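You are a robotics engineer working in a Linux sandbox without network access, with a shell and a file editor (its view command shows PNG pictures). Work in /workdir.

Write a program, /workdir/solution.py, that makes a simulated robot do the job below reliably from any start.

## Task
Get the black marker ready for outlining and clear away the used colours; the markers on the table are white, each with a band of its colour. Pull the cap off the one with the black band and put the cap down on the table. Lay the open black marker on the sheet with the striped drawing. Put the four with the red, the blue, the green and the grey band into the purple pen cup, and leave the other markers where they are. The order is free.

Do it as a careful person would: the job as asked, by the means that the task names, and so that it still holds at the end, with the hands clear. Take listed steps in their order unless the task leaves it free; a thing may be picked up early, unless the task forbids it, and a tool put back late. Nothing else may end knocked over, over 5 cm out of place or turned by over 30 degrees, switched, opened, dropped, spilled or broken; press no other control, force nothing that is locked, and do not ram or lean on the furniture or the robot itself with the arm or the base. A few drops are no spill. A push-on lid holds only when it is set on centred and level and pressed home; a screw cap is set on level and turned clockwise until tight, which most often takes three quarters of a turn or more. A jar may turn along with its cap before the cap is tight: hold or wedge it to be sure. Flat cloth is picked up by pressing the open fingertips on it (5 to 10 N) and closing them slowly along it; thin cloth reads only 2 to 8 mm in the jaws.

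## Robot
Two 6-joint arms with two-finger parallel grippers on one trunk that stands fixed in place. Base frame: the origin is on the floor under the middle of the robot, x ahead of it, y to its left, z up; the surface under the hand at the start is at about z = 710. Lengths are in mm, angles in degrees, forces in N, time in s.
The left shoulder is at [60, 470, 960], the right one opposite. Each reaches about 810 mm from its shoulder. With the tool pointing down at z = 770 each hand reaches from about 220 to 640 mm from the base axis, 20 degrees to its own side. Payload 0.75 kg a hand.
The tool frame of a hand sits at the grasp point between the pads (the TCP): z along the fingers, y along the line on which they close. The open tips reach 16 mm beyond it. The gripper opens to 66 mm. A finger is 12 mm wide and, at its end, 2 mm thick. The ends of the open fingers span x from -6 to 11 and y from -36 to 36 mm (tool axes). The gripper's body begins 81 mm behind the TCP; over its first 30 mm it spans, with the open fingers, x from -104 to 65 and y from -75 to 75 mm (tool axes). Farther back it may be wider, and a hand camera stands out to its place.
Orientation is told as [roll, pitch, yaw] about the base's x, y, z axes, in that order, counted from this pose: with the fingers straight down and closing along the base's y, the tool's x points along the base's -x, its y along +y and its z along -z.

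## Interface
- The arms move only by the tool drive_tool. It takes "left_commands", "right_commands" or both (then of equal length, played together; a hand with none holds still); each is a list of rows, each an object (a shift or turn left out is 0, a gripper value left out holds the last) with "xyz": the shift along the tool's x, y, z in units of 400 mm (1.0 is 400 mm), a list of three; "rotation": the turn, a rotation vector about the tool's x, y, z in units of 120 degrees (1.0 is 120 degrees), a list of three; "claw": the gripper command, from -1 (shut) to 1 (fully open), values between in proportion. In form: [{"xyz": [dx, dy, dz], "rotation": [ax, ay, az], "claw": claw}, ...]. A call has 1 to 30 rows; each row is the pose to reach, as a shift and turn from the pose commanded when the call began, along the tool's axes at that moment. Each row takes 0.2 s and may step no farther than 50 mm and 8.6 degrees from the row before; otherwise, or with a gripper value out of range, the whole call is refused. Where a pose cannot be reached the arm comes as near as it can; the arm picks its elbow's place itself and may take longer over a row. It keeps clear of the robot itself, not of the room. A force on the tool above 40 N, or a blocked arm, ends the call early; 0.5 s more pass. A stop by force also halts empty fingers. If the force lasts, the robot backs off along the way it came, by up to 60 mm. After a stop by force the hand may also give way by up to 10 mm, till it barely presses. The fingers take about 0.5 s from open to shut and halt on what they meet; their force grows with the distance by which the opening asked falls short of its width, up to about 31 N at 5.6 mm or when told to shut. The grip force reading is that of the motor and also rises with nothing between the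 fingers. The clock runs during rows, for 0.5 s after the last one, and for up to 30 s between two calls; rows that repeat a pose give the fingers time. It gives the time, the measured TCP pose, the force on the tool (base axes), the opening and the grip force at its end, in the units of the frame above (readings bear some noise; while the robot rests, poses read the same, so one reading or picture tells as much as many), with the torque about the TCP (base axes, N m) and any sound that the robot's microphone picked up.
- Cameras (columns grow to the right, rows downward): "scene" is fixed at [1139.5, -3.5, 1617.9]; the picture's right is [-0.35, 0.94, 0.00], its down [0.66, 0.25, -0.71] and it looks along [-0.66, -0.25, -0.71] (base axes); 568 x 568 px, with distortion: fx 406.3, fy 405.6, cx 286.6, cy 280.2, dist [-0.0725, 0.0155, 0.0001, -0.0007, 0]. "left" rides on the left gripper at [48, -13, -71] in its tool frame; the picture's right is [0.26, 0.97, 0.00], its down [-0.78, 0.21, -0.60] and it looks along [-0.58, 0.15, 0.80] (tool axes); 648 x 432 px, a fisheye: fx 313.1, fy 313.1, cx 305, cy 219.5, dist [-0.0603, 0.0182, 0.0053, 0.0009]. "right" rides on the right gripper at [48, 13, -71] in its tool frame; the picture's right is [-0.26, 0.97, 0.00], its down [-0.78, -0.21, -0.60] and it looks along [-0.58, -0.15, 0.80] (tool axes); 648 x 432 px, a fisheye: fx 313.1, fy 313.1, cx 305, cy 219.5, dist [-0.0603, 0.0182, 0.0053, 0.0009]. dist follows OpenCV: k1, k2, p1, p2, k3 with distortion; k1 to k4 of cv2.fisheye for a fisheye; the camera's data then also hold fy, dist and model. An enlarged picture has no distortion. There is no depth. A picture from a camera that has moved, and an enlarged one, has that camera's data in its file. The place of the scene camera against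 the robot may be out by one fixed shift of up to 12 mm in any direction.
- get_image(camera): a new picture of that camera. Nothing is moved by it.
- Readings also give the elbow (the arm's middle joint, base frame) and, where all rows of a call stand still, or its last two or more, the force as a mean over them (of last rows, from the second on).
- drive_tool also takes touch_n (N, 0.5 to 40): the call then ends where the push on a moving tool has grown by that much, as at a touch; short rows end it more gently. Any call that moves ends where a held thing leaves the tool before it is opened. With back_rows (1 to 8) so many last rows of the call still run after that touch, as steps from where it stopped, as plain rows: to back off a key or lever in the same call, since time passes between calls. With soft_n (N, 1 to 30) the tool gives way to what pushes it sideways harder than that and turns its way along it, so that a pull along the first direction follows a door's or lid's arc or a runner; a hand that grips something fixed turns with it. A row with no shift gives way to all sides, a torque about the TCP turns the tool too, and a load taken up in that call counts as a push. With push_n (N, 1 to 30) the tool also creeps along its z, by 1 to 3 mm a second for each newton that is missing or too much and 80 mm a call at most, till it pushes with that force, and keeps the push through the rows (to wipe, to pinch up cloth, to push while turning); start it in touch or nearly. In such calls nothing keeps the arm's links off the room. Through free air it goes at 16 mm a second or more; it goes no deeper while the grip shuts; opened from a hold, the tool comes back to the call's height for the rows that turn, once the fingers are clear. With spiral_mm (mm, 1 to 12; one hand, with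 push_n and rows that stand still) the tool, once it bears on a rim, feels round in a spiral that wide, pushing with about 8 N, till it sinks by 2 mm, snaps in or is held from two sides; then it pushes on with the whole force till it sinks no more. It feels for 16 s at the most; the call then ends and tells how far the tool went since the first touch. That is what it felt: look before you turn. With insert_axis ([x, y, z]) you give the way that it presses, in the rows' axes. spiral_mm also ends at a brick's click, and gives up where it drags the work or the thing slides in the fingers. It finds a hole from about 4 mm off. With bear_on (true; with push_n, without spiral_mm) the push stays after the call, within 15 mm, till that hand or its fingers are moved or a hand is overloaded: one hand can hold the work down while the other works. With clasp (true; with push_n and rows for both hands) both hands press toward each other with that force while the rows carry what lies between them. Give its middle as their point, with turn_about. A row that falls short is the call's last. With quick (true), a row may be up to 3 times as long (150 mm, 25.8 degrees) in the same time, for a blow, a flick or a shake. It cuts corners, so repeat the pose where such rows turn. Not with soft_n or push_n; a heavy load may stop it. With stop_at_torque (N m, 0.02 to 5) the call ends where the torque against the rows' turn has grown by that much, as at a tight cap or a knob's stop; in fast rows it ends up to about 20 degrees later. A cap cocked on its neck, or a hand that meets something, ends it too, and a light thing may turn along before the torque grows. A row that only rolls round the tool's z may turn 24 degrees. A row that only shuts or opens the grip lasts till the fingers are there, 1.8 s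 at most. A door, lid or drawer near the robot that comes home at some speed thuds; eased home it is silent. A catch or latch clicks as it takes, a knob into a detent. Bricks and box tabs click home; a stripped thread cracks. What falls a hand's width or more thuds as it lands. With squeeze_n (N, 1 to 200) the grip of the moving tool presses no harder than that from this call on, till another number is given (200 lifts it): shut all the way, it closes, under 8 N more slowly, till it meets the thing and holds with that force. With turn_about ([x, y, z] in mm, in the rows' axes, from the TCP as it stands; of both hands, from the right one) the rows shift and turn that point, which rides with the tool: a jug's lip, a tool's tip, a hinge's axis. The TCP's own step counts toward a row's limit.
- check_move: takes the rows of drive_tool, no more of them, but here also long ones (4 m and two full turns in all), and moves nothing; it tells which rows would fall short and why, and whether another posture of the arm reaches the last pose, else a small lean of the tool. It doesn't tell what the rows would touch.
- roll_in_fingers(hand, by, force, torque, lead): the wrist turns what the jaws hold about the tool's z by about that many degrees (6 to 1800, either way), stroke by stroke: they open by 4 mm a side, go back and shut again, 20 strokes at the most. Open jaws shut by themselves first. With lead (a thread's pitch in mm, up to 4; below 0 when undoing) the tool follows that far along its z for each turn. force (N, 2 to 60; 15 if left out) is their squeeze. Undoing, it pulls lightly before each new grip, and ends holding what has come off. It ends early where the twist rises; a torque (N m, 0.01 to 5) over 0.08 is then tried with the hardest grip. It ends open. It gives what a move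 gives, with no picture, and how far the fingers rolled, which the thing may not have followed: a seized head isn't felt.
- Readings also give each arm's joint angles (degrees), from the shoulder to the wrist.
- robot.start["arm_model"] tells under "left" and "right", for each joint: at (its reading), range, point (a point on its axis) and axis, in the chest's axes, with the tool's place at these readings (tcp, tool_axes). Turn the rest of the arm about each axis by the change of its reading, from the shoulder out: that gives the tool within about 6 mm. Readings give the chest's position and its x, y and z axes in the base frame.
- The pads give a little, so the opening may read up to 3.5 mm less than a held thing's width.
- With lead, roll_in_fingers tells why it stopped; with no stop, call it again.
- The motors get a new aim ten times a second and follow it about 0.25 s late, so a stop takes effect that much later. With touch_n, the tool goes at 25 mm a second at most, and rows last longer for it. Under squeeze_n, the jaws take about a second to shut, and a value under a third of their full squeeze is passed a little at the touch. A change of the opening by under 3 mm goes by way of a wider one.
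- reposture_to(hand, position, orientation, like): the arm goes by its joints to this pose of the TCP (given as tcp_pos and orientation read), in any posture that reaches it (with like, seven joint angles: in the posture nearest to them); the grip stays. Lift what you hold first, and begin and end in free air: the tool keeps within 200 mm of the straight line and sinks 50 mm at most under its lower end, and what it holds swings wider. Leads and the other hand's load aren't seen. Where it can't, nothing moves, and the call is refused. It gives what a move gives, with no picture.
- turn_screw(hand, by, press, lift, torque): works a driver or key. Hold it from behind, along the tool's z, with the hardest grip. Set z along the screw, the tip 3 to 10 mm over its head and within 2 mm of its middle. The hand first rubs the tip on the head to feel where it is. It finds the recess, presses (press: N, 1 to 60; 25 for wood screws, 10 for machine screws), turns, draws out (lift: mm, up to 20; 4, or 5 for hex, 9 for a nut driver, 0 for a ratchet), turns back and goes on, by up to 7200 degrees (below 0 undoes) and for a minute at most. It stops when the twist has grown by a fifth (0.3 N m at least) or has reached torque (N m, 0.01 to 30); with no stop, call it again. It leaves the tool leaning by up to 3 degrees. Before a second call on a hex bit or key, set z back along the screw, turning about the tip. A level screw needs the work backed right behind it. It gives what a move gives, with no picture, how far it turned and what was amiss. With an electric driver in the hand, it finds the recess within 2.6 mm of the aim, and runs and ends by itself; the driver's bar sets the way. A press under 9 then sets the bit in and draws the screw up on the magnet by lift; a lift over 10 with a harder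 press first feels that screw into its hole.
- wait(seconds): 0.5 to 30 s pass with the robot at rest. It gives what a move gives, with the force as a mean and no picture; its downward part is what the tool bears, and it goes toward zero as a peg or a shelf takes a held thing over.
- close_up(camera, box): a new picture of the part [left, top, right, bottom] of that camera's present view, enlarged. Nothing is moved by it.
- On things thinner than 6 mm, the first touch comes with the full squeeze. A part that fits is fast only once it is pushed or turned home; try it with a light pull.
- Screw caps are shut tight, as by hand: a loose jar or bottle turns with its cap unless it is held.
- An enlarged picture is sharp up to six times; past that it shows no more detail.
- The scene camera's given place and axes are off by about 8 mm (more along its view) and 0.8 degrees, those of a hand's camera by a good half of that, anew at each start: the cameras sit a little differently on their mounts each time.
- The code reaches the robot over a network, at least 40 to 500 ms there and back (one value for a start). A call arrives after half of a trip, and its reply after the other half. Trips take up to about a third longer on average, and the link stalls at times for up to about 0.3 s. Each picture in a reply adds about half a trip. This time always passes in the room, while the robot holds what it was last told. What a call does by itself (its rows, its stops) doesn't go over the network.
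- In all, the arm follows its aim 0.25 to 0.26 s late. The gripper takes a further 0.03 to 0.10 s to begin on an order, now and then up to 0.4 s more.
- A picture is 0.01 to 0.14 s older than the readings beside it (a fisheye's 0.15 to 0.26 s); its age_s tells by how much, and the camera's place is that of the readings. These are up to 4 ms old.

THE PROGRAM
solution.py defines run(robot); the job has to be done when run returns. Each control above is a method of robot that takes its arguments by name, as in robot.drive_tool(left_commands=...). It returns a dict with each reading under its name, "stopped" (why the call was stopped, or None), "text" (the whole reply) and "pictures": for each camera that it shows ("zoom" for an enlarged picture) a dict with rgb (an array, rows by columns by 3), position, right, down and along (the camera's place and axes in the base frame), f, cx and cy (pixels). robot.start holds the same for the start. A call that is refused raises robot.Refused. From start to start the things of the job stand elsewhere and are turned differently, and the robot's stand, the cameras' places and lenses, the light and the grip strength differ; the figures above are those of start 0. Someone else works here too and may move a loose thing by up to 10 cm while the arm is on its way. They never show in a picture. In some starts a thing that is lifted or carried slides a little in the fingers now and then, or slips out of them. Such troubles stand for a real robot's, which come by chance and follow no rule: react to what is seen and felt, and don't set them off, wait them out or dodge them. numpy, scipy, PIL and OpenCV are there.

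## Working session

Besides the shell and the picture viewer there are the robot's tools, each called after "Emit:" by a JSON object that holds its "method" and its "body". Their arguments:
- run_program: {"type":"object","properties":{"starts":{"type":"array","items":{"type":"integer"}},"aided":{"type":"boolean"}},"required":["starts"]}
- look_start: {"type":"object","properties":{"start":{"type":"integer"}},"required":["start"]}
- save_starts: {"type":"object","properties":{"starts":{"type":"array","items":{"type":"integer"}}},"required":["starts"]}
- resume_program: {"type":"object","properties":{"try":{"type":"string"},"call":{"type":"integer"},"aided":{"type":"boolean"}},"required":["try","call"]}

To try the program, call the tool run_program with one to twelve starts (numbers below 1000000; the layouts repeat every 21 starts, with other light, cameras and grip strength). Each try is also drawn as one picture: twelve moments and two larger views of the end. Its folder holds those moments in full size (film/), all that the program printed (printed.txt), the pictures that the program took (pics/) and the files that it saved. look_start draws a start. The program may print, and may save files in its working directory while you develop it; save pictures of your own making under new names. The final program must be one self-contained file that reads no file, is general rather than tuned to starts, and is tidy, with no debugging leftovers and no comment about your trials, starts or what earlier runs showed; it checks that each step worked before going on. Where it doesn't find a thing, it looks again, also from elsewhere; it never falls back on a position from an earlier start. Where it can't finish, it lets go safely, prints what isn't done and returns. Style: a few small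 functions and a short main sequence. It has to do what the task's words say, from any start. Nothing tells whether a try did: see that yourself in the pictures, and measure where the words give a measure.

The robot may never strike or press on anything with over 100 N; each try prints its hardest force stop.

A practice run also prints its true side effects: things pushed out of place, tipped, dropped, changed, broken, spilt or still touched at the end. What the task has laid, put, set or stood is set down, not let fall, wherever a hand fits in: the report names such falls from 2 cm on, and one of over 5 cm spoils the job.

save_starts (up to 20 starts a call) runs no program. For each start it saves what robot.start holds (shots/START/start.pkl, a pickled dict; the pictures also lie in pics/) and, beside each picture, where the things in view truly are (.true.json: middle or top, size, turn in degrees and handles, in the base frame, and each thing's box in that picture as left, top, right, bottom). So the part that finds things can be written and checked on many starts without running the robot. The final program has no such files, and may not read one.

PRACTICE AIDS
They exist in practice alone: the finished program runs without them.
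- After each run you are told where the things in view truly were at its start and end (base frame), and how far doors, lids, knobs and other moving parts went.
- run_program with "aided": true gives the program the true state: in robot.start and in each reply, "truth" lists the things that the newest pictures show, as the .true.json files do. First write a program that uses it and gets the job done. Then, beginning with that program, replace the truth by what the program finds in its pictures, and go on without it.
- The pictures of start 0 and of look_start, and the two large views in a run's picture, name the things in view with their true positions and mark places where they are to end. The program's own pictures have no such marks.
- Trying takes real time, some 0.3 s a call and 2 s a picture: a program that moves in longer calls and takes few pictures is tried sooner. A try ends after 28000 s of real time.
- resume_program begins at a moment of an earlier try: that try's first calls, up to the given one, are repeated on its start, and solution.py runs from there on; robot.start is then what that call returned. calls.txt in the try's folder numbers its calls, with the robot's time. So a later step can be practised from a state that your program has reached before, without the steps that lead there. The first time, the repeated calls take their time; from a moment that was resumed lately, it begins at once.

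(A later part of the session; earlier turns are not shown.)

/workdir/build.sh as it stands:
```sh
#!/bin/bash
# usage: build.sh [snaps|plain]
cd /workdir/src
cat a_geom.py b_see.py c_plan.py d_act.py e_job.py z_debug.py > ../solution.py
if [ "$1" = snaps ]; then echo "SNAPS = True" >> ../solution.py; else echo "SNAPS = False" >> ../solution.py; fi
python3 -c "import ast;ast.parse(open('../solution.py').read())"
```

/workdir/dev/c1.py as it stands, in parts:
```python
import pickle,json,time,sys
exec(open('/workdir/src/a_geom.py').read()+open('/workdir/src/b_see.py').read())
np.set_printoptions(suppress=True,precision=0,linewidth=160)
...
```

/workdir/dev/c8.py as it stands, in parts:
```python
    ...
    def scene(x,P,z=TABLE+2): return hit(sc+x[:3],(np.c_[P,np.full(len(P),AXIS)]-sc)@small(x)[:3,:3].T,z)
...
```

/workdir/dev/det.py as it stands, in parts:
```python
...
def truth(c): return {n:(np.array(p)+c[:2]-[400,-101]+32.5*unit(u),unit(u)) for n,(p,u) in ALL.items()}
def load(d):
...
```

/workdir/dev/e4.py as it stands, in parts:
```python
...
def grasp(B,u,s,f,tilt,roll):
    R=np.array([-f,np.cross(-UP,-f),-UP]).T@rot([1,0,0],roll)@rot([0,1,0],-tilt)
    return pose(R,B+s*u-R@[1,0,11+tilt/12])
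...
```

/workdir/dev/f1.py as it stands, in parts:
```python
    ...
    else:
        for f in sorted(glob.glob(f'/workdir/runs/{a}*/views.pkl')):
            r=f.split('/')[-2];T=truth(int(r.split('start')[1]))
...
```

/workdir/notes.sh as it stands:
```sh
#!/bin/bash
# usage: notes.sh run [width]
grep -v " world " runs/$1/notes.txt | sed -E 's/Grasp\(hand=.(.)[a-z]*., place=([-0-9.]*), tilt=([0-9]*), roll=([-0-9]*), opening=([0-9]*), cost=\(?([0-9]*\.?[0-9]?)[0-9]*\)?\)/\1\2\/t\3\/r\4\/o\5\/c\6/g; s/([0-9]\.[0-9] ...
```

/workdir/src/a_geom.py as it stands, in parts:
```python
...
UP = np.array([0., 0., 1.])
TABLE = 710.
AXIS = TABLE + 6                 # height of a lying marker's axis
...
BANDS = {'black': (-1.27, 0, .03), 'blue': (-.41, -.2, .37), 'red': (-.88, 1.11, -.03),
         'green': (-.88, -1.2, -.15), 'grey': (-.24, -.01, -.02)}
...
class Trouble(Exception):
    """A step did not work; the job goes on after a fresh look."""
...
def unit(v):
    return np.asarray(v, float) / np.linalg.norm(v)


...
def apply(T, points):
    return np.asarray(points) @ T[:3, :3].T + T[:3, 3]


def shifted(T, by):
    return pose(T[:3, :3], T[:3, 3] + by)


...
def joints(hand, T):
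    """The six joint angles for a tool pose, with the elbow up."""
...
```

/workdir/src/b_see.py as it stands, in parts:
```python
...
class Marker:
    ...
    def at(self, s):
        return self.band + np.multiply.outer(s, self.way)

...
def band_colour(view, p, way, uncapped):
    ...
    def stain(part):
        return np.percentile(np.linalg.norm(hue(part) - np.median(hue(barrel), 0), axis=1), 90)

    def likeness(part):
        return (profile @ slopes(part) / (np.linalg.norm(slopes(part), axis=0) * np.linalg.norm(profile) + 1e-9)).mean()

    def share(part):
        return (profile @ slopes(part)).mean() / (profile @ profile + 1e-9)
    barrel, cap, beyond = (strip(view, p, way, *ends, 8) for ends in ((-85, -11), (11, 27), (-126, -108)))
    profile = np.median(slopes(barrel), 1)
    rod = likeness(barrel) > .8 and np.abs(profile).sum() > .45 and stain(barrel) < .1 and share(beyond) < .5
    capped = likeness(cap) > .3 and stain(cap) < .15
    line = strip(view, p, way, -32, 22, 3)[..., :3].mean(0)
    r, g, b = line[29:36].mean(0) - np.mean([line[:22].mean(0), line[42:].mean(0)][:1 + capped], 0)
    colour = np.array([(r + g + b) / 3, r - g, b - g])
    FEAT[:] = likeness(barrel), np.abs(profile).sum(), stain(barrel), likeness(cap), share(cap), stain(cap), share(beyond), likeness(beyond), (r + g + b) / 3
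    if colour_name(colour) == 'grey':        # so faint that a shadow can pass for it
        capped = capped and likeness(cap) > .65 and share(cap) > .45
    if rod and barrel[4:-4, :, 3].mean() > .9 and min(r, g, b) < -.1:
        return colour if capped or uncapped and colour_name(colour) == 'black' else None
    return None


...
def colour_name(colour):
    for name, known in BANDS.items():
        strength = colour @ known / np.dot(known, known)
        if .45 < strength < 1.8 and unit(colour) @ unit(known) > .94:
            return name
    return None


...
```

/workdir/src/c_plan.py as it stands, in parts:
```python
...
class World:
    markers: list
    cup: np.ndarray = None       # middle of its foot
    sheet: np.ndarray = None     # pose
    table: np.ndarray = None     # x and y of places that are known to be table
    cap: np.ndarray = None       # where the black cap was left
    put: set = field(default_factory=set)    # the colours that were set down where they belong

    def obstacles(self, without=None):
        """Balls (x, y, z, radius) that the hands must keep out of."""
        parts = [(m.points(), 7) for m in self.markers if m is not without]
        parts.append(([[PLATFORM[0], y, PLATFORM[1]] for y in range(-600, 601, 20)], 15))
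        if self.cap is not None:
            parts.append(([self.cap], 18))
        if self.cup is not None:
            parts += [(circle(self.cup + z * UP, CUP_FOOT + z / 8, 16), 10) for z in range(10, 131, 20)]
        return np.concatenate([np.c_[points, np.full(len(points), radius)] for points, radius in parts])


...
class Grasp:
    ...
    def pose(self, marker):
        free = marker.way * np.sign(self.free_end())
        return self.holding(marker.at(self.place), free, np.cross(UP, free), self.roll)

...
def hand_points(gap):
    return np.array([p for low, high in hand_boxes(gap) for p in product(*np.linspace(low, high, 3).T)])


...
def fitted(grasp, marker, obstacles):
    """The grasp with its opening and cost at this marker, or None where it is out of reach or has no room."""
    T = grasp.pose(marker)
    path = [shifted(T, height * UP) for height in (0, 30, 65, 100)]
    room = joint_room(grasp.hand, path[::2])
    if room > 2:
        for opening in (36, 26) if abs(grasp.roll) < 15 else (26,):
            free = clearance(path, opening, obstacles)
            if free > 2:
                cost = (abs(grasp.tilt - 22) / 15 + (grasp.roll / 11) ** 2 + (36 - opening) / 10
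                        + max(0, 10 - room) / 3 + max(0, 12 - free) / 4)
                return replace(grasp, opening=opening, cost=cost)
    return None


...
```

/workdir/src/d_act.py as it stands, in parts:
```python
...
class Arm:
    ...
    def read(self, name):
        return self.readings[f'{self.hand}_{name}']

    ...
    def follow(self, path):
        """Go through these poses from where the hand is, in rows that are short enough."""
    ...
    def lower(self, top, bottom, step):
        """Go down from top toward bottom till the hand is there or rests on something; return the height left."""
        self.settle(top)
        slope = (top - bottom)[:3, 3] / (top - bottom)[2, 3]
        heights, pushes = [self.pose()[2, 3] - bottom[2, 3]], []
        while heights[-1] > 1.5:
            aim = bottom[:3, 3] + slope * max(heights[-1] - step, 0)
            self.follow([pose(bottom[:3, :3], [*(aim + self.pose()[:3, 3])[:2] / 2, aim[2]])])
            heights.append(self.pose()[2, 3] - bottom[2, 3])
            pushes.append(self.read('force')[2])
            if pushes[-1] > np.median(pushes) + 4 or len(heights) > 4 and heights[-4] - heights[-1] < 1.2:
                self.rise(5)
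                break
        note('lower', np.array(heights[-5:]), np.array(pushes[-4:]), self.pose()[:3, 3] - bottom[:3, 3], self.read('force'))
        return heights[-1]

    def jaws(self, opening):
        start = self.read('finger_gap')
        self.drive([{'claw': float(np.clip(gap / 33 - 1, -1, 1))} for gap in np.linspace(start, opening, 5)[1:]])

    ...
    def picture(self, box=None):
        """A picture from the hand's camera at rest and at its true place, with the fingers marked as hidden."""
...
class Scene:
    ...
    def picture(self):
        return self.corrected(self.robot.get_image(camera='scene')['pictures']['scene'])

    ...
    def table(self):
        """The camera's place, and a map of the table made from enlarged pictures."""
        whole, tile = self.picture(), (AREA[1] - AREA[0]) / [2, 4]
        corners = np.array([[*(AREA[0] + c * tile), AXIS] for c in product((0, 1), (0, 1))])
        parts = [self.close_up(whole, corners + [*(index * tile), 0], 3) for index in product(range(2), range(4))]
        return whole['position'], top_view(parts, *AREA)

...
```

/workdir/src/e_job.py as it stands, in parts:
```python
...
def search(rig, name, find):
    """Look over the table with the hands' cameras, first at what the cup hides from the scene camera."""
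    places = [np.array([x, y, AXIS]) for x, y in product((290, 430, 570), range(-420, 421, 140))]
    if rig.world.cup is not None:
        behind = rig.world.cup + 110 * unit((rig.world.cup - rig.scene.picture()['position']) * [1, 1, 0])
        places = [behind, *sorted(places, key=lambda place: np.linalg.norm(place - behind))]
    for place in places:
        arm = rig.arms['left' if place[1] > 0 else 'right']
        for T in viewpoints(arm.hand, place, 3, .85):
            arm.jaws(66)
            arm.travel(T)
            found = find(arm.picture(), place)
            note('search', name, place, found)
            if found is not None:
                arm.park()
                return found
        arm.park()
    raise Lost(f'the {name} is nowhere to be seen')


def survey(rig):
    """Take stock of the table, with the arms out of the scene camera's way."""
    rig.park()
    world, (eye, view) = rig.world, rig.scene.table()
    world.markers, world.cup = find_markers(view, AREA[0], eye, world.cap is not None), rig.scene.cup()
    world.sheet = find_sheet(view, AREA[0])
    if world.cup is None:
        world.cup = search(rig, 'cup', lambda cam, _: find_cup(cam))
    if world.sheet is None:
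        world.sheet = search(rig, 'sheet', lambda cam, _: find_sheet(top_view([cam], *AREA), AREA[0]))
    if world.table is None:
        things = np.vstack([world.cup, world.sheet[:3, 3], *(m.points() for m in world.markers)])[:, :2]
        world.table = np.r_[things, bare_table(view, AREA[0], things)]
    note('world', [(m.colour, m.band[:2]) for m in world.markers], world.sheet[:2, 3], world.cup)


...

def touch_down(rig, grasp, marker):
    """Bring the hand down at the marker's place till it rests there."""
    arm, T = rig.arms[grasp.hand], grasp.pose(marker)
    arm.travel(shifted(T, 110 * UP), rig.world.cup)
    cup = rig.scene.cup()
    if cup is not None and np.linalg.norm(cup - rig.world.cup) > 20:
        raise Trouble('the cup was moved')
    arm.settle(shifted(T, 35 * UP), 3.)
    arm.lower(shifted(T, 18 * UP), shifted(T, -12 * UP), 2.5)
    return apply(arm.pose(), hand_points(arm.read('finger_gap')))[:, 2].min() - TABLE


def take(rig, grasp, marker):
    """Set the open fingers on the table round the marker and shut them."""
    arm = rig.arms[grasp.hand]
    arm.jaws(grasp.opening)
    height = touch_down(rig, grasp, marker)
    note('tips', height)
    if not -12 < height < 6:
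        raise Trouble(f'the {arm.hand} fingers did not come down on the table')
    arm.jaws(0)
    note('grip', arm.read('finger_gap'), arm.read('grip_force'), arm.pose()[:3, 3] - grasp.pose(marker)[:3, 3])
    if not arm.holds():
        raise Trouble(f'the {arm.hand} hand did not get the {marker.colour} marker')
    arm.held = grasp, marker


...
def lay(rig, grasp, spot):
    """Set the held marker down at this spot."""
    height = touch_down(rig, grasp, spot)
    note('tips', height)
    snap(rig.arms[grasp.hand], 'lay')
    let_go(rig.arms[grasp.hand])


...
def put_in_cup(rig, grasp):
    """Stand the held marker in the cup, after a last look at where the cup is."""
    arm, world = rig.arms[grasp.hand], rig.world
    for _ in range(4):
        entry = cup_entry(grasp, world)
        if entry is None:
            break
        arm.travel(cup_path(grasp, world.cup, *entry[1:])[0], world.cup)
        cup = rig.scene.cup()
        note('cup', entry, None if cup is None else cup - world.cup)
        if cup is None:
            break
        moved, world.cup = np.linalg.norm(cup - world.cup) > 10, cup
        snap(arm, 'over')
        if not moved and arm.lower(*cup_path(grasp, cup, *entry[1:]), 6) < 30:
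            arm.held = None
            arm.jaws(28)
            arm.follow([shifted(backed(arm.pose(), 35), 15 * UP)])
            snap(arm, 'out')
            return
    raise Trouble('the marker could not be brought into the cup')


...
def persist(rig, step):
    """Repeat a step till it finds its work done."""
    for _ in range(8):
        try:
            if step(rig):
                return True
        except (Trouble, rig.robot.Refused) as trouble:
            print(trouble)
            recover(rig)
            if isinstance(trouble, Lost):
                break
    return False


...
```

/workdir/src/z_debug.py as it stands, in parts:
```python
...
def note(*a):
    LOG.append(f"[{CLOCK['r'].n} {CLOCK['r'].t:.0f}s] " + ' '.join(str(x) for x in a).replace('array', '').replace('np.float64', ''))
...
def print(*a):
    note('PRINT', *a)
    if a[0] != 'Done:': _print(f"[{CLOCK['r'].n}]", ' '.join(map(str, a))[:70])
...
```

```bash
cd /workdir; cp -r src src_bak_1600; python3 - <<'EOF'
import re
def sub(f,a,b):
    s=open(f).read(); assert s.count(a)==1,(f,a,s.count(a)); open(f,'w').write(s.replace(a,b))
B,C,D,E='src/b_see.py','src/c_plan.py','src/d_act.py','src/e_job.py'
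sub(B,"""    rod = likeness(barrel) > .8 and np.abs(profile).sum() > .45 and stain(barrel) < .1 and share(beyond) < .5
""","""    rod = np.abs(profile).sum() > .45 and stain(barrel) < .1 and share(beyond) < .5 and barrel[4:-4, :, 3].mean() > .9
""")
sub(B,"""    if rod and barrel[4:-4, :, 3].mean() > .9 and min(r, g, b) < -.1:
        return colour if capped or uncapped and colour_name(colour) == 'black' else None
    return None
""","""    if uncapped and colour_name(colour) == 'black':      # it may lie on stripes
        return colour if rod and likeness(barrel) > .65 else None
    return colour if rod and capped and likeness(barrel) > .8 and min(r, g, b) < -.1 else None
""")
sub(C,"(grasp.roll / 11) ** 2","(grasp.roll / 9) ** 2")
sub(C,"""    put: set = field(default_factory=set)    # the colours that were set down where they belong
""","""    put: set = field(default_factory=set)    # the colours that were set down where they belong
    last: dict = field(default_factory=dict)     # where a thing was last seen or handled
""")
sub(D,"""        for _ in range(4):
            self.follow([T])
            if np.linalg.norm(self.pose()[:3, 3] - T[:3, 3]) < within:
                return
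        if np.linalg.norm(self.pose()[:3, 3] - T[:3, 3]) > within + 6:
""","""        for _ in range(4):
            self.follow([T])
            miss = np.linalg.norm(self.pose()[:3, 3] - T[:3, 3])
            if miss < within:
                return
        note('unsettled', self.pose()[:3, 3] - T[:3, 3], within, joints(self.hand, T), self.read('joint angles'))
        if miss > 4 * within:
""")
sub(D,"""        heights, pushes = [self.pose()[2, 3] - bottom[2, 3]], []
""","""        heights, friction = [self.pose()[2, 3] - bottom[2, 3]], [4., 11.]
        pushes = []  # note
""")
sub(D,"""            pushes.append(self.read('force')[2])
            if pushes[-1] > np.median(pushes) + 4 or len(heights) > 4 and heights[-4] - heights[-1] < 1.2:
""","""            push = self.read('force')[2]
            pushes.append(push)  # note
            if heights[-2] - heights[-1] > 1:        # only a moving arm shows its whole friction
                friction.append(push)
            if push > max(np.median(friction), 4) + 4 or len(heights) > 8 and heights[-9] - heights[-1] < 1.2:
""")
sub(E,'''    """Look over the table with the hands' cameras, first at what the cup hides from the scene camera."""
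    places = [np.array([x, y, AXIS]) for x, y in product((290, 430, 570), range(-420, 421, 140))]
    if rig.world.cup is not None:
        behind = rig.world.cup + 110 * unit((rig.world.cup - rig.scene.picture()['position']) * [1, 1, 0])
        places = [behind, *sorted(places, key=lambda place: np.linalg.norm(place - behind))]
    for place in places:
''','''    """Look over the table with the hands' cameras, first where the thing last was and behind the cup."""
    world, places = rig.world, [np.array([x, y, AXIS]) for x, y in product((290, 430, 570), range(-420, 421, 140))]
    likely = [world.last[name]] if name in world.last else []
    if world.cup is not None:
        likely.append(world.cup + 110 * unit((world.cup - rig.scene.picture()['position']) * [1, 1, 0]))
    first = likely[0] if likely else np.mean(places, 0)
    for place in likely + sorted(places, key=lambda place: np.linalg.norm(place - first)):
''')
sub(E,"""    if world.table is None:
""","""    world.last.update({f'{m.colour} marker': m.at(-30) for m in world.markers}, cup=world.cup, sheet=world.sheet[:3, 3])
    if world.table is None:
""")
sub(E,'''def touch_down(rig, grasp, marker):
    """Bring the hand down at the marker's place till it rests there."""
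''','''def tips_height(arm):
    return apply(arm.pose(), hand_points(arm.read('finger_gap')))[:, 2].min() - TABLE


def touch_down(rig, grasp, marker):
    """Bring the hand down at the marker's place till it rests on the table."""
''')
sub(E,"""    return apply(arm.pose(), hand_points(arm.read('finger_gap')))[:, 2].min() - TABLE


def take""","""    note('tips', tips_height(arm))
    rig.world.last[f'{marker.colour} marker'] = marker.at(-30)


def take""")
sub(E,"""    height = touch_down(rig, grasp, marker)
    note('tips', height)
    if not -12 < height < 6:
        raise Trouble(f'the {arm.hand} fingers did not come down on the table')
""","""    touch_down(rig, grasp, marker)
    if not -12 < tips_height(arm) < 7:
        raise Trouble(f'the {arm.hand} fingers did not come down on the table')
    if grasp.roll:           # the lower finger leaves the table as it closes in
        arm.jaws(18)
        arm.lower(arm.pose(), shifted(grasp.pose(marker), -12 * UP), 2.5)
""")
sub(E,"""    height = touch_down(rig, grasp, spot)
    note('tips', height)
""","""    touch_down(rig, grasp, spot)
""")
sub(E,"""        if cup is None:
            break
        moved, world.cup = np.linalg.norm(cup - world.cup) > 10, cup
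""","""        if cup is None:          # the arm hides it
            cup = world.cup
        moved, world.cup = np.linalg.norm(cup - world.cup) > 10, cup
""")
sub(E,"for _ in range(8):\n        try:","for _ in range(10):\n        try:")
EOF
./build.sh
```

```text
(no output)
```

Emit:
{"method": "run_program", "body": {"starts": [0,2,4,19]}}

```text
start 0: the program ran to its end; ended at 885 s after 684 calls; force stops 0; side effects: none; picture: runs/012_start0/film.png
truly, at the start (base frame, mm): black marker middle [517.0, -237.0, 716.0], turned -88.0 degrees; white table top [440.0, -355.0, 710.0], turned -90.0 degrees; striped drawing middle [352.0, -327.0, 711.0], its own corners [[240.0, -184.0, 710.0], [255.0, -479.0, 719.0], [463.0, -467.0, 726.0], [438.0, -181.0, 730.0]], 100% lying open; red marker middle [296.0, -61.0, 716.0], turned -177.0 degrees; pen cup middle [418.0, 108.0, 759.0], turned -1.0 degrees; grey marker middle [518.0, -34.0, 716.0], turned 79.0 degrees; cornflower blue marker middle [540.0, -130.0, 716.0], turned -26.0 degrees; emerald green marker middle [308.0, 184.0, 716.0], turned -44.0 degrees; red marker cap middle [348.0, -45.0, 716.0], turned -154.0 degrees; emerald green marker cap middle [306.0, 238.0, 716.0], turned -22.0 degrees; mauve marker cap middle [413.0, -155.0, 716.0], turned 87.0 degrees; peach marker cap middle [436.0, -142.0, 716.0], turned 103.0 degrees; rose pink marker cap middle [453.0, -161.0, 716.0], turned 101.0 degrees; peach marker middle [425.0, -89.0, 716.0], turned 101.0 degrees; mauve marker middle [400.0, -101.0, 716.0], turned 86.0 degrees; rose pink marker middle [442.0, -107.0, 716.0], turned 103.0 degrees
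truly, at the end (base frame, mm): black marker middle [371.0, -322.0, 716.0], turned -53.0 degrees; white table top [440.0, -355.0, 710.0], turned -90.0 degrees; striped drawing middle [355.0, -328.0, 711.0], its own corners [[242.0, -185.0, 710.0], [258.0, -480.0, 719.0], [466.0, -468.0, 726.0], [440.0, -182.0, 730.0]], 100% lying open; red marker middle [427.0, 104.0, 774.0], turned -145.0 degrees; pen cup middle [420.0, 107.0, 759.0], turned 0.0 degrees; grey marker middle [437.0, 97.0, 772.0], turned 77.0 degrees; cornflower blue marker middle [425.0, 122.0, 772.0], turned -150.0 degrees; emerald green marker middle [416.0, 104.0, 775.0], turned -68.0 degrees; emerald green marker cap middle [436.0, 103.0, 826.0], turned -68.0 degrees; red marker cap middle [448.0, 116.0, 823.0], turned -145.0 degrees; cornflower blue marker cap middle [452.0, 128.0, 818.0], turned -150.0 degrees; grey marker cap middle [459.0, 110.0, 820.0], turned 77.0 degrees; black marker cap middle [280.0, 38.0, 716.0], turned -81.0 degrees
truly, parts that move: table drawer slides from 0 (shut) to 300 (open) mm: 0 at the start, 0 to 0 on the way, 0 at the end
[418] the marker slipped out of the left hand

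start 2: the program ran to its end; ended at 833 s after 661 calls; force stops 0; side effects: none; picture: runs/012_start2/film.png
truly, at the start (base frame, mm): black marker middle [567.0, -237.0, 716.0], turned -88.0 degrees; white table top [490.0, -355.0, 710.0], turned -90.0 degrees; striped drawing middle [402.0, -327.0, 711.0], its own corners [[290.0, -184.0, 710.0], [305.0, -479.0, 719.0], [513.0, -467.0, 726.0], [488.0, -181.0, 730.0]], 100% lying open; red marker middle [346.0, -61.0, 716.0], turned -177.0 degrees; pen cup middle [343.0, 47.0, 759.0], turned -77.0 degrees; grey marker middle [568.0, -34.0, 716.0], turned 79.0 degrees; cornflower blue marker middle [590.0, -130.0, 716.0], turned -26.0 degrees; emerald green marker middle [358.0, 184.0, 716.0], turned -44.0 degrees; emerald green marker cap middle [356.0, 238.0, 716.0], turned -22.0 degrees; red marker cap middle [398.0, -45.0, 716.0], turned -154.0 degrees; mauve marker middle [450.0, -101.0, 716.0], turned 86.0 degrees; peach marker middle [475.0, -89.0, 716.0], turned 101.0 degrees; rose pink marker middle [492.0, -107.0, 716.0], turned 103.0 degrees; mauve marker cap middle [463.0, -155.0, 716.0], turned 87.0 degrees; rose pink marker cap middle [503.0, -161.0, 716.0], turned 101.0 degrees; peach marker cap middle [486.0, -142.0, 716.0], turned 103.0 degrees
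truly, at the end (base frame, mm): black marker middle [405.0, -323.0, 716.0], turned 2.0 degrees; white table top [490.0, -355.0, 710.0], turned -90.0 degrees; striped drawing middle [403.0, -327.0, 711.0], its own corners [[290.0, -184.0, 710.0], [307.0, -479.0, 719.0], [514.0, -466.0, 726.0], [488.0, -181.0, 730.0]], 100% lying open; red marker middle [359.0, 48.0, 775.0], turned -170.0 degrees; pen cup middle [346.0, 47.0, 759.0], turned -76.0 degrees; grey marker middle [372.0, 41.0, 777.0], turned 1.0 degrees; cornflower blue marker middle [341.0, 71.0, 776.0], turned 168.0 degrees; emerald green marker middle [345.0, 50.0, 774.0], turned 178.0 degrees; cornflower blue marker cap middle [331.0, 84.0, 828.0], turned 168.0 degrees; emerald green marker cap middle [368.0, 50.0, 823.0], turned 178.0 degrees; grey marker cap middle [384.0, 46.0, 830.0], turned 1.0 degrees
truly, parts that move: table drawer slides from 0 (shut) to 300 (open) mm: 0 at the start, 0 to 0 on the way, 0 at the end

start 4: the program ran to its end; ended at 1128 s after 723 calls; force stops 0; side effects: none; picture: runs/012_start4/film.png
truly, at the start (base frame, mm): black marker middle [517.0, -137.0, 716.0], turned -88.0 degrees; white table top [440.0, -255.0, 710.0], turned -90.0 degrees; striped drawing middle [352.0, -227.0, 711.0], its own corners [[240.0, -84.0, 710.0], [255.0, -379.0, 719.0], [463.0, -367.0, 726.0], [438.0, -81.0, 730.0]], 100% lying open; red marker middle [296.0, 39.0, 716.0], turned -177.0 degrees; pen cup middle [392.0, 176.0, 759.0], turned -114.0 degrees; grey marker middle [518.0, 66.0, 716.0], turned 79.0 degrees; cornflower blue marker middle [540.0, -30.0, 716.0], turned -26.0 degrees; emerald green marker middle [308.0, 284.0, 716.0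], turned -44.0 degrees; red marker cap middle [348.0, 55.0, 716.0], turned -154.0 degrees; mauve marker cap middle [413.0, -55.0, 716.0], turned 87.0 degrees; peach marker cap middle [436.0, -42.0, 716.0], turned 103.0 degrees; rose pink marker cap middle [453.0, -61.0, 716.0], turned 101.0 degrees; mauve marker middle [400.0, -1.0, 716.0], turned 86.0 degrees; peach marker middle [425.0, 11.0, 716.0], turned 101.0 degrees; rose pink marker middle [442.0, -7.0, 716.0], turned 103.0 degrees; cornflower blue marker cap middle [488.0, -12.0, 716.0], turned -16.0 degrees
truly, at the end (base frame, mm): black marker middle [363.0, -223.0, 718.0], turned -1.0 degrees; white table top [440.0, -255.0, 710.0], turned -90.0 degrees; striped drawing middle [356.0, -228.0, 713.0], its own corners [[243.0, -86.0, 710.0], [260.0, -380.0, 725.0], [468.0, -366.0, 732.0], [441.0, -82.0, 730.0]], 100% lying open; red marker middle [410.0, 171.0, 778.0], turned -159.0 degrees; pen cup middle [393.0, 176.0, 759.0], turned -114.0 degrees; grey marker middle [409.0, 185.0, 778.0], turned -69.0 degrees; cornflower blue marker middle [403.0, 159.0, 772.0], turned -80.0 degrees; emerald green marker middle [395.0, 175.0, 774.0], turned 172.0 degrees; black marker cap middle [270.0, 218.0, 716.0], turned -85.0 degrees; emerald green marker cap middle [419.0, 175.0, 823.0], turned 172.0 degrees; cornflower blue marker cap middle [430.0, 162.0, 820.0], turned -80.0 degrees; grey marker cap middle [386.0, 183.0, 729.0], turned -69.0 degrees; red marker cap middle [386.0, 168.0, 729.0], turned -159.0 degrees
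truly, parts that move: table drawer slides from 0 (shut) to 300 (open) mm: 0 at the start, 0 to 0 on the way, 0 at the end
[527] the marker slipped out of the right hand

start 19: the program ran to its end; ended at 955 s after 754 calls; force stops 0; side effects: none; picture: runs/012_start19/film.png
truly, at the start (base frame, mm): black marker middle [517.0, -187.0, 716.0], turned -88.0 degrees; white table top [440.0, -305.0, 710.0], turned -90.0 degrees; striped drawing middle [352.0, -276.0, 711.0], its own corners [[240.0, -133.0, 710.0], [255.0, -429.0, 719.0], [463.0, -417.0, 726.0], [438.0, -131.0, 730.0]], 100% lying open; red marker middle [296.0, -11.0, 716.0], turned -177.0 degrees; pen cup middle [305.0, 87.0, 759.0], turned 1.0 degrees; grey marker middle [518.0, 16.0, 716.0], turned 79.0 degrees; cornflower blue marker middle [540.0, -80.0, 716.0], turned -26.0 degrees; emerald green marker middle [308.0, 234.0, 716.0], turned -44.0 degrees; red marker cap middle [348.0, 5.0, 716.0], turned -154.0 degrees; emerald green marker cap middle [306.0, 288.0, 716.0], turned -22.0 degrees; mauve marker cap middle [413.0, -104.0, 716.0], turned 87.0 degrees; mauve marker middle [400.0, -51.0, 716.0], turned 86.0 degrees; peach marker middle [425.0, -39.0, 716.0], turned 101.0 degrees; peach marker cap middle [436.0, -92.0, 716.0], turned 103.0 degrees; rose pink marker cap middle [453.0, -111.0, 716.0], turned 101.0 degrees; rose pink marker middle [442.0, -57.0, 716.0], turned 103.0 degrees
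truly, at the end (base frame, mm): black marker middle [366.0, -270.0, 718.0], turned 3.0 degrees; white table top [440.0, -305.0, 710.0], turned -90.0 degrees; striped drawing middle [358.0, -277.0, 712.0], its own corners [[244.0, -135.0, 710.0], [262.0, -430.0, 720.0], [470.0, -415.0, 730.0], [442.0, -131.0, 730.0]], 100% lying open; red marker middle [316.0, 76.0, 775.0], turned 162.0 degrees; pen cup middle [308.0, 87.0, 759.0], turned 0.0 degrees; grey marker middle [315.0, 64.0, 777.0], turned 17.0 degrees; cornflower blue marker middle [308.0, 98.0, 771.0], turned -78.0 degrees; emerald green marker middle [298.0, 81.0, 771.0], turned 127.0 degrees; cornflower blue marker cap middle [285.0, 116.0, 817.0], turned -78.0 degrees; emerald green marker cap middle [293.0, 53.0, 817.0], turned 127.0 degrees; red marker cap middle [289.0, 83.0, 728.0], turned 162.0 degrees; grey marker cap middle [291.0, 70.0, 728.0], turned 17.0 degrees
truly, parts that move: table drawer slides from 0 (shut) to 300 (open) mm: 0 at the start, 0 to 0 on the way, 0 at the end
[407] the marker slipped out of the left hand
```

```bash
cd /workdir; for s in 0 4 19; do echo == $s; ./notes.sh 012_start$s 200 | grep -B7 -A12 "left the tool"; done; grep -h unsettled runs/012*/notes.txt | cut -c1-200
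```

```text
== 0
== 4
[482 734s] PRINT Done: put the green marker into the cup
[493 734s] shift Marker(colour='black', band=([290., 150., 716.]), way=([-0.2, 1. , 0. ]))
[500 778s] sight black r-76.0/t22/r0/o36/c0.0 [('black', ([ 1.1, -0.4, 0. ]), (-2.49))]
[511 793s] unsettled [-0.3 0.4 -2.8] 2.0 [ 25.6 48. 80. 27.4 42.9 -75.7] [24.8, 48.4, 0.0, 80.2, 28.6, 46.1, -77.9]
[524 807s] lower [20.9 16.8 15.7 13.6 13.5] [ 5.4 6.3 5.9 10.8] [ 0.8 -0.3 13.3] [-2.7, -1.5, 6.5]
[524 807s] tips 0.06
[525 810s] grip 11.4 30.1 [-0.3 -0.4 1.6]
[527 813s] STOPPED stopped in row 8 (right hand): the held thing left the tool; the commanded pose is now the [136.4, 256.8, 1080.5] [-0.3, 0.3, 0.4] [70.4, -30.6, 0.0, 115.0, -0.1, 87.2, 1.2]
[527 813s] PRINT the marker slipped out of the right hand
[544 827s] shift Marker(colour='black', band=([290., 150., 716.]), way=([-0.2, 1. , 0. ]))
[551 860s] unsettled [-2.8 -2.3 -7.9] 5.0 [ 30.4 40.4 75.1 10.9 57.2 -55.5] [29.4, 41.1, 0.0, 75.9, 12.4, 60.3, -57.9]
[553 862s] sight black r-76.0/t22/r0/o36/c0.0 [('black', ([ 1. , -0.4, 0. ]), (-2.49))]
[565 878s] unsettled [-0.9 -1.1 -2.8] 2.0 [ 26.5 44.6 87.1 28.6 37.7 -72.8] [25.6, 45.0, 0.0, 87.4, 29.5, 41.0, -74.6]
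[575 889s] lower [22.3 18.9 18. 13.9 13.4] [ 6.3 4.8 4.8 11.2] [ 0.1 -0.4 13.6] [-15.8, -7.0, 5.4]
[575 889s] tips 0.37
[576 892s] grip 11.4 29.8 [ 0.5 -0. 1.9]
[582 902s] unsettled [-0.4 -3.5 -7. ] 5.0 [ 61.2 44.6 66.4 17.1 52.8 -47.3] [60.2, 45.2, 0.0, 67.0, 18.3, 56.2, -49.3]
[599 919s] lower [20. 16.9 14.4 14.4 14.4] [ 6.4 7.6 8.2 10.5] [ 0.8 2. 14.4] [-3.8, -6.8, 4.5]
[599 919s] tips 1.09
[622 960s] sight black l21.0/t40/r12/o36/c4.6 [('black', ([2.3, 0.3, 0. ]), (-0.99))]
== 19
[358 469s] lower [18.3 16. 14.7 14. 13.1] [ 6.3 6. 7.1 10.7] [ 0.2 -0.5 13.2] [-9.2, 7.4, 5.8]
[358 469s] tips -0.04
[381 504s] sight red l-76.0/t22/r0/o36/c0.0 [('red', ([-0.9, -2.3, 0. ]), (-0.49))]
[393 518s] unsettled [ 0.9 1.8 -1.6] 2.0 [-38.4 50.6 74.5 -22.6 40.3 57. ] [38.4, 50.9, 0.0, 74.3, 22.7, 38.7, -57.0]
[404 527s] lower [19.1 16. 13.4 13.3 13.2] [ 5.8 8.1 8.8 13.9] [ 0.4 -0. 13.2] [-4.0, 3.3, 7.3]
[404 527s] tips -0.13
[405 528s] grip 11.6 20.8 [ 0.5 -1.4 1.5]
[407 532s] STOPPED stopped in row 7 (left hand): the held thing left the tool; the commanded pose is now the [468.9, 74.7, 884.7] [-8.4, 6.4, 0.9] [38.6, 36.1, 0.0, 73.1, 19.1, 54.9, -45.6]
[407 532s] PRINT the marker slipped out of the left hand
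[428 562s] sight red l-76.0/t40/r0/o36/c2.0 [('red', ([-0.6, -2.1, 0. ]), (0.49))]
[447 581s] lower [18.9 17.1 13.8 13.9 13.8] [ 7.6 7.8 10.1 12.2] [ 0.7 -0.6 13.9] [-7.3, 4.9, 7.0]
[447 581s] tips 0.00
[448 583s] grip 11.8 20.2 [1.9 0.5 2. ]
[454 592s] cup (0.0, ([1., 0., 0.]), 15) [-0.3 0.2 0. ]
[480 614s] lower [22.6 15.7 10.5 4.2 -0.6] [5.5 5.7 5.2 5.4] [-0.1 0.2 -0.6] [0.5, -1.2, 5.4]
[496 626s] PRINT Done: put the red marker into the cup
[513 653s] sight green l21.0/t22/r0/o36/c1.2 [('green', ([ 1.3, -3.4, 0. ]), (5.56e-15))]
[529 669s] lower [21.2 18.1 15.3 13. 12.6] [ 7.1 7.1 7.3 16.7] [ 0.5 -0.2 12.9] [-0.9, -2.4, -1.1]
[529 669s] tips -0.39
[530 671s] grip 11.8 21.1 [ 0.9 -0. 1. ]
[119 212s] unsettled [-1.4 -0.7 -5.3] 5.0 [ 48.1  42.1  71.9 -12.5  61.8  72.1] [48.7, 43.4, 0.0, 71.6, -14.1, 62.4, 71.1]
[206 309s] unsettled [-0.8 -3.1 -6.7] 5.0 [ 33.   47.6  61.4  11.2  64.9 -61.7] [33.3, 49.0, 0.0, 61.0, 9.4, 65.8, -62.9]
[219 322s] unsettled [ 0.2 -0.9 -4.2] 2.0 [ 34.   58.9  57.1  22.8  53.6 -68.5] [34.4, 60.1, 0.0, 56.7, 21.3, 53.9, -69.6]
[545 713s] unsettled [-1.1  0.3 -2.2] 2.0 [ 14.7  42.2  92.2  31.6  41.6 -91.5] [15.2, 43.3, 0.0, 91.8, 30.4, 42.3, -93.1]
[72 132s] unsettled [-1.6 -0.6 -5.3] 5.0 [  -9.1   39.    64.1   30.8  102.8 -129.2] [-9.1, 39.5, 0.0, 64.4, 30.5, 102.7, -129.2]
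[346 459s] unsettled [ 0.5 -0.8 -2.2] 2.0 [-40.8  55.3  64.7 -19.8  44.4  51.6] [40.8, 55.7, 0.0, 64.5, 20.7, 42.2, -52.4]
[393 518s] unsettled [ 0.9  1.8 -1.6] 2.0 [-38.4  50.6  74.5 -22.6  40.3  57. ] [38.4, 50.9, 0.0, 74.3, 22.7, 38.7, -57.0]
[652 814s] unsettled [-1.5  3.4 -7.4] 5.0 [-41.2  48.9  58.9  -8.4  63.   42. ] [41.2, 49.6, 0.0, 59.2, 8.7, 61.5, -42.2]
[675 853s] unsettled [-1.4 -0.4 -4.2] 2.0 [ 31.8  57.3  64.1  38.4  51.6 -89.2] [30.3, 58.1, 0.0, 63.9, 42.2, 51.2, -90.0]
[711 897s] unsettled [-4.  -2.4 -0.3] 4.0 [-36.2  52.1  79.  -44.   32.4  78.8] [36.6, 52.1, 0.0, 79.2, 44.9, 30.7, -79.4]
[142 236s] unsettled [-0.7 -0.1 -2.9] 2.0 [ 43.8  59.7  55.4 -23.3  56.1  72.9] [42.6, 60.4, 0.0, 55.3, -22.2, 57.5, 72.5]
[329 436s] unsettled [-1.3  0.3 -2.1] 2.0 [ 65.4  36.3 105.2 -36.   28.   78. ] [64.3, 36.9, 0.0, 105.0, -34.8, 29.4, 77.6]
[351 460s] unsettled [ 0.7 -0.6 -2.7] 2.0 [  69.8   28.6   80.7  -54.5   38.9 -105.9] [68.5, 29.2, 0.0, 80.8, -54.0, 40.3, -106.2]
[574 723s] unsettled [-1.8 -2.5 -8.6] 5.0 [ 42.2  55.7  45.2  17.7  60.4 -45.1] [40.9, 56.7, 0.0, 45.4, 18.9, 62.0, -45.7]
[123 256s] unsettled [-1.   1.3 -8. ] 5.0 [-51.9  55.3  46.4   7.1  68.4 -35.4] [52.1, 56.2, 0.0, 46.7, -7.3, 70.3, 36.2]
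[136 274s] unsettled [-2.6  1.8 -3.6] 2.0 [-50.   56.7  66.1  18.1  25.  -49.8] [50.4, 57.0, 0.0, 66.7, -18.2, 27.4, 50.6]
[235 408s] unsettled [ 0.  -1.6 -3.7] 2.0 [-26.2  62.4  54.1 -38.   63.7  77.3] [26.6, 62.9, 0.0, 54.6, 37.9, 64.9, -76.9]
[329 536s] unsettled [-0.1  0.4 -3.5] 2.0 [-70.3  52.2  70.   13.3  69.9 -92.4] [70.6, 52.6, 0.0, 70.4, -13.7, 71.4, 93.3]
[423 668s] unsettled [-2.2  0.7 -2.5] 2.0 [-11.7  21.5 140.5 -61.   24.6 133.8] [12.1, 22.1, 0.0, 141.0, 60.5, 26.3, -132.7]
[511 793s] unsettled [-0.3  0.4 -2.8] 2.0 [ 25.6  48.   80.   27.4  42.9 -75.7] [24.8, 48.4, 0.0, 80.2, 28.6, 46.1, -77.9]
[551 860s] unsettled [-2.8 -2.3 -7.9] 5.0 [ 30.4  40.4  75.1  10.9  57.2 -55.5] [29.4, 41.1, 0.0, 75.9, 12.4, 60.3, -57.9]
[565 878s] unsettled [-0.9 -1.1 -2.8] 2.0 [ 26.5  44.6  87.1  28.6  37.7 -72.8] [25.6, 45.0, 0.0, 87.4, 29.5, 41.0, -74.6]
[582 902s] unsettled [-0.4 -3.5 -7. ] 5.0 [ 61.2  44.6  66.4  17.1  52.8 -47.3] [60.2, 45.2, 0.0, 67.0, 18.3, 56.2, -49.3]
```

View /workdir/runs/012_start2/film.png

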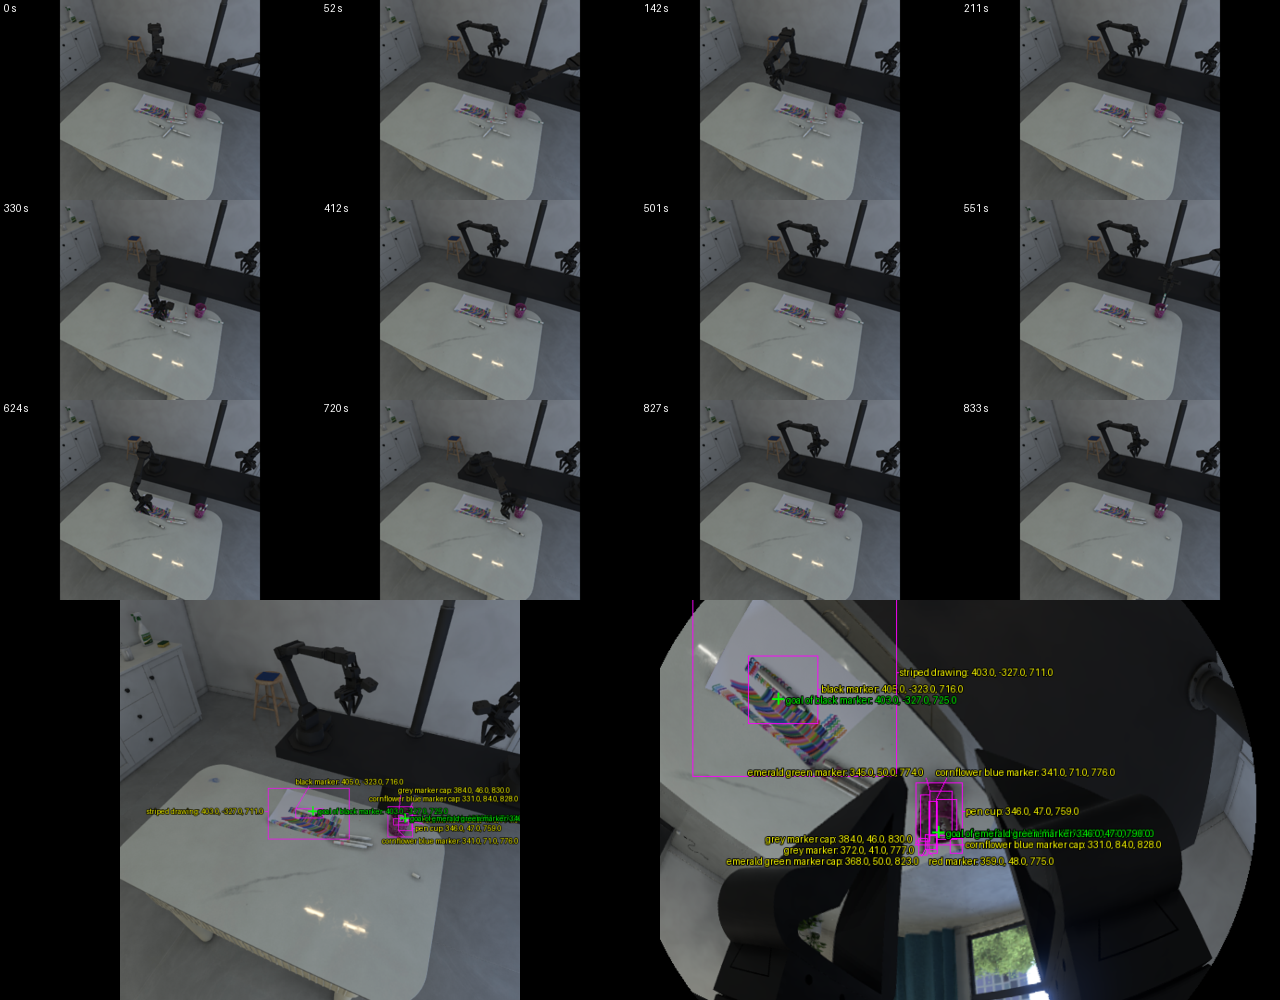

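```bash
cd /workdir; ./notes.sh 012_start0 170 | grep -v unsettled | sed -n '20,48p'; for s in 0 4 19; do grep " world " runs/012_start$s/notes.txt | sed -E 's/\(None, \([^)]*\)\),? ?//g; s/  +/ /g' | cut -c1-260 | awk 'NR>=5 && NR<=12' ; done
```

```text
[326 442s] cup (1.13, ([0.9, 0.5, 0. ]), 15) [-0. -0. 0.]
[352 464s] lower [24.8 19.6 11. 6.6 -0.1] [3. 5.6 4.9 5. ] [ 1.2 0.1 -0.1] [-2.3, -6.6, 5.0]
[370 480s] PRINT Done: put the red marker into the cup
[388 505s] search green marker [311.8 126. 710. ] Marker(colour='green', band=([308.2, 217.3, 716. ]), way=([-0., 1., 0.]))
[397 524s] sight green l21.0/t32/r0/o36/c0.6 [('green', ([ 0.1, -0.1, 0. ]), (-0.49))]
[416 543s] lower [22.4 19.2 17.1 15.1 13.4] [ 8.4 7.6 7.8 12.1] [-1.3 0.3 13.5] [-0.7, 0.7, -1.4]
[416 543s] tips -0.25
[417 545s] grip 11.6 31.1 [-1.1 0.3 1.7]
[418 546s] PRINT the marker slipped out of the left hand
[443 582s] search green marker [309.3 187.2 716. ] Marker(colour='green', band=([321.7, 222.4, 716. ]), way=([-0.1, 1. , 0. ]))
[453 606s] sight green l21.0/t32/r0/o36/c0.6 [('green', ([-0.5, -1.3, 0. ]), (0.49))]
[470 623s] lower [20.9 18.9 15.4 13.6 12. ] [ 7. 7.7 8.7 14.4] [-0.5 0.2 12.1] [-1.8, 1.7, -0.9]
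[470 623s] tips -1.70
[471 625s] grip 11.6 30.6 [-1. 0.2 -0.4]
[477 635s] cup (0.0, ([1., 0., 0.]), 15) [-0. 0. 0.]
[501 654s] lower [24.4 18.9 13.4 7. 0. ] [5.7 5.6 6.2 4.5] [ 0.2 -0.4 0. ] [1.0, -2.5, 4.5]
[517 667s] PRINT Done: put the green marker into the cup
[528 667s] shift Marker(colour='black', band=([290., -25., 716.]), way=([-0.2, 1. , 0. ]))
[534 702s] sight black r-76.0/t22/r0/o36/c0.0 [('black', ([2.7, 1.4, 0. ]), (-1.49))]
[553 719s] lower [22.5 20.9 18.4 17.1 16.4] [ 5.9 6.7 6.8 11.9] [ 1.6 -0. 16.5] [-8.5, -1.3, 3.5]
[553 719s] tips 3.19
[554 721s] grip 11.8 29.7 [ 1.6 -1.1 4.4]
[572 738s] lower [22.9 20.6 19.4 17.1 16.9] [ 5.4 5.5 6.4 12.7] [ 1.2 1.9 16.9] [0.3, 3.0, 2.9]
[572 738s] tips 3.57
[595 767s] sight black l21.0/t22/r0/o36/c0.4 [('black', ([0.6, 0.3, 0. ]), (0.49))]
[605 787s] sight black r-76.0/t40/r0/o36/c1.7 [('black', ([2.3, 4.2, 0. ]), (-0.49))]
[621 806s] lower [24.9 22.2 19.6 18.1 17.9] [ 6.6 5.1 6. 11.7] [-0.2 0.2 17.9] [-2.9, -0.7, 2.5]
[621 806s] tips 4.02
[622 807s] grip 11.4 29.2 [1.1 0. 5.7]
[292 379s] world [('red', ([329. , -50.5])), ('black', ([ 521.2, -201. ])), ] [ 360. -318.] [420.2 108. 710. ]
[370 480s] world [('black', ([ 521.2, -201. ])), ] [ 360. -318.] [420.3 107.9 710. ]
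[381 480s] world [('black', ([ 521.2, -201. ])), ] [ 360. -318.] [420.3 107.9 710. ]
[435 560s] world [('black', ([ 521.2, -201. ])), ] [ 360. -318.] [420.3 107.9 710. ]
[517 667s] world [('black', ([ 521.2, -201. ])), ] [ 360. -318.] [422.3 107.3 710. ]
[528 667s] world [('black', ([ 521.2, -201. ])), ] [ 360. -318.] [422.3 107.3 710. ]
[588 749s] world [('black', ([291.4, -26. ])), ] [ 360. -318.] [422.4 107.4 710. ]
[684 877s] world [('black', ([ 380.8, -286. ])), ] [ 364. -318.] [422.2 107.4 710. ]
[311 484s] world [('black', ([ 529.3, -100.2])), ('red', ([336.6, 49.6])), ('green', ([313.4, 317.1])), ] [ 368. -222.] [400.1 176.2 710. ]
[395 615s] world [('black', ([ 529.4, -100.1])), ('green', ([313.4, 317.1])), ] [ 368. -222.] [400.5 176.3 710. ]
[406 615s] world [('black', ([ 529.3, -100.2])), ('green', ([313.5, 317.1])), ] [ 368. -222.] [400.5 176.3 710. ]
[482 734s] world [('black', ([ 529.3, -100.2])), ] [ 368. -222.] [400.7 176.3 710. ]
[493 734s] world [('black', ([ 529.3, -100.2])), ] [ 368. -222.] [400.7 176.3 710. ]
[544 827s] world [('black', ([ 518.5, -105.4])), ] [ 368. -222.] [400.7 176.2 710. ]
[616 934s] world [('black', ([291.2, 151.8])), ] [ 368. -222.] [400.6 176.5 710. ]
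[723 1116s] world [('black', ([ 378.3, -187.4])), ] [ 372. -218.] [400.7 176.3 710. ]
[301 386s] world [('red', ([324.3, 0.8])), ('black', ([ 518.8, -151.7])), ('green', ([301.4, 270.4])), ] [ 356. -270.] [307.7 87.1 710. ]
[313 407s] world [('red', ([324.3, 0.8])), ('black', ([ 518.8, -151.7])), ('green', ([301.4, 270.4])), ] [ 356. -270.] [307.7 87.1 710. ]
[374 482s] world [('red', ([491.4, -0.5])), ('black', ([ 518.7, -151.7])), ('green', ([301.4, 270.4])), ] [ 356. -270.] [307.6 87.1 710. ]
[421 540s] world [('black', ([ 518.8, -151.7])), ('red', ([444.2, 23.3])), ('green', ([301.4, 270.4])), ] [ 356. -270.] [307.7 87.1 710. ]
[496 626s] world [('black', ([ 518.8, -151.7])), ('green', ([301.4, 270.4])), ] [ 356. -270.] [307.5 86.7 710. ]
[507 626s] world [('black', ([ 518.8, -151.7])), ('green', ([301.4, 270.4])), ] [ 356. -270.] [307.4 86.8 710. ]
[578 718s] world [('black', ([ 518.8, -151.7])), ] [ 356. -270.] [310.2 87.1 710. ]
[589 718s] world [('black', ([ 518.8, -151.7])), ] [ 356. -270.] [310. 87.2 710. ]
```

```bash
cd /workdir; cat > dev/h1.py <<'EOF'
# first sighting of each marker against the layout's truth; lists what lay elsewhere
from c1 import *
import det,glob,re
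for f in sorted(glob.glob('/workdir/runs/'+sys.argv[1]+'*/views.pkl')):
    r=f.split('/')[-2];s=int(r.split('start')[1])%21
    tr=json.load(open(f'/workdir/shots/{s}/pics/000_scene.true.json'));tr={t['name']:t for t in tr['things']}
    T=det.truth(np.array(tr['mauve marker']['centre']));V=pickle.load(open(f,'rb'));out=[]
    for c in BANDS:
        b=next((b for v in V for cc,b,w in v[4] if cc==c),None)
        out.append(f'{c} '+('-' if b is None else f'{np.linalg.norm(b[:2]-T[c][0]):.0f}'))
    l=next(l for l in open(f.replace('views.pkl','notes.txt')) if ' world ' in l)
    n=[np.array(x.split(),float) for x in re.findall(r'\[([-0-9. ]+)\]',l)[-2:]]
    print(r,*out,'sheet',n[0]-tr['striped drawing']['centre'][:2],'cup',n[1][:2]-tr['pen cup']['centre'][:2])
EOF
cd dev; python3 h1.py 01; sed -n 1,200p d1.py; python3 -c "
import json
for t in json.load(open('/workdir/shots/0/pics/000_scene.true.json'))['things']:
    if 'table' in t['name']: print(t)"
```

```text
import pickle,json,time,sys
exec(''.join(open(f'/workdir/src/{n}.py').read() for n in('a_geom','b_see','c_plan')))
import det
from multiprocessing import Pool
np.set_printoptions(suppress=True,precision=0,linewidth=160)
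def world(i):
    tr=json.load(open(f'/workdir/shots/{i}/pics/000_scene.true.json'));tr={t['name']:t for t in (tr if isinstance(tr,list) else tr['things'])}
    T=det.truth(np.array(tr['mauve marker']['centre']))
    M=[Marker(n if n in BANDS else None,np.r_[p,AXIS],np.r_[u,0]) for n,(p,u) in T.items()]
    return World(M,np.r_[tr['pen cup']['centre'][:2],TABLE],pose(rot(UP,94),tr['striped drawing']['centre']),np.array(tr['mauve marker']['centre'][:2])-[400,-101]+np.array([[250,-450],[700,-450],[700,100],[600,215],[320,215],[250,150]]))
g2s=lambda g:f"{g.hand[0]}{g.place:.0f}/{g.tilt}/{g.roll}/{g.opening}"
def job(i):
    w=world(i);out=f'{i} cup {w.cup[:2]}';t0=time.time()
    for c in USED:
        m=next(m for m in w.markers if m.colour==c);p=plan_clearing(m,w)
        if p: out+=f' |{c[:3]} {g2s(p[1])} c{p[0]:.0f} L{len(look_poses(p[1],m,w))}'
        else:
            s=plan_shift(m,w,plan_clearing);out+=f' |{c[:3]} '+('NONE' if not s else f'SHIFT {g2s(s[0])} {s[1].band[:2]}')
        w.markers=[x for x in w.markers if x is not m]
    m=next(m for m in w.markers if m.colour=='black');s=plan_shift(m,w,plan_uncapping)
    if s:
        w.markers=[x for x in w.markers if x is not m];u=plan_uncapping(s[1],w);l=sheet_spot(u[1],s[1],w)
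        out+=f' |blk {g2s(s[0])} {s[1].band[:2]} c{u[0]:.0f} {g2s(u[1])} {g2s(u[2])} L{len(look_poses(u[1],s[1],w))}{len(look_poses(u[2],s[1],w))} {l is not None}'
    else: out+=' |black NONE'
    return out+f' {time.time()-t0:.0f}s'
if __name__=='__main__':
    for o in Pool(2).imap(job,range(21)): print(o)
{'name': 'white table', 'top': [440.0, -355.0, 710.0], 'size': [1000.0, 420.0], 'yaw': -90.0}Traceback (most recent call last):
  File "/workdir/dev/h1.py", line 13, in <module>
    print(r,*out,'sheet',n[0]-tr['striped drawing']['centre'][:2],'cup',n[1][:2]-tr['pen cup']['centre'][:2])
                         ~~~~^~~~~~~~~~~~~~~~~~~~~~~~~~~~~~~~~~~~
ValueError: operands could not be broadcast together with shapes (3,) (2,) 
```

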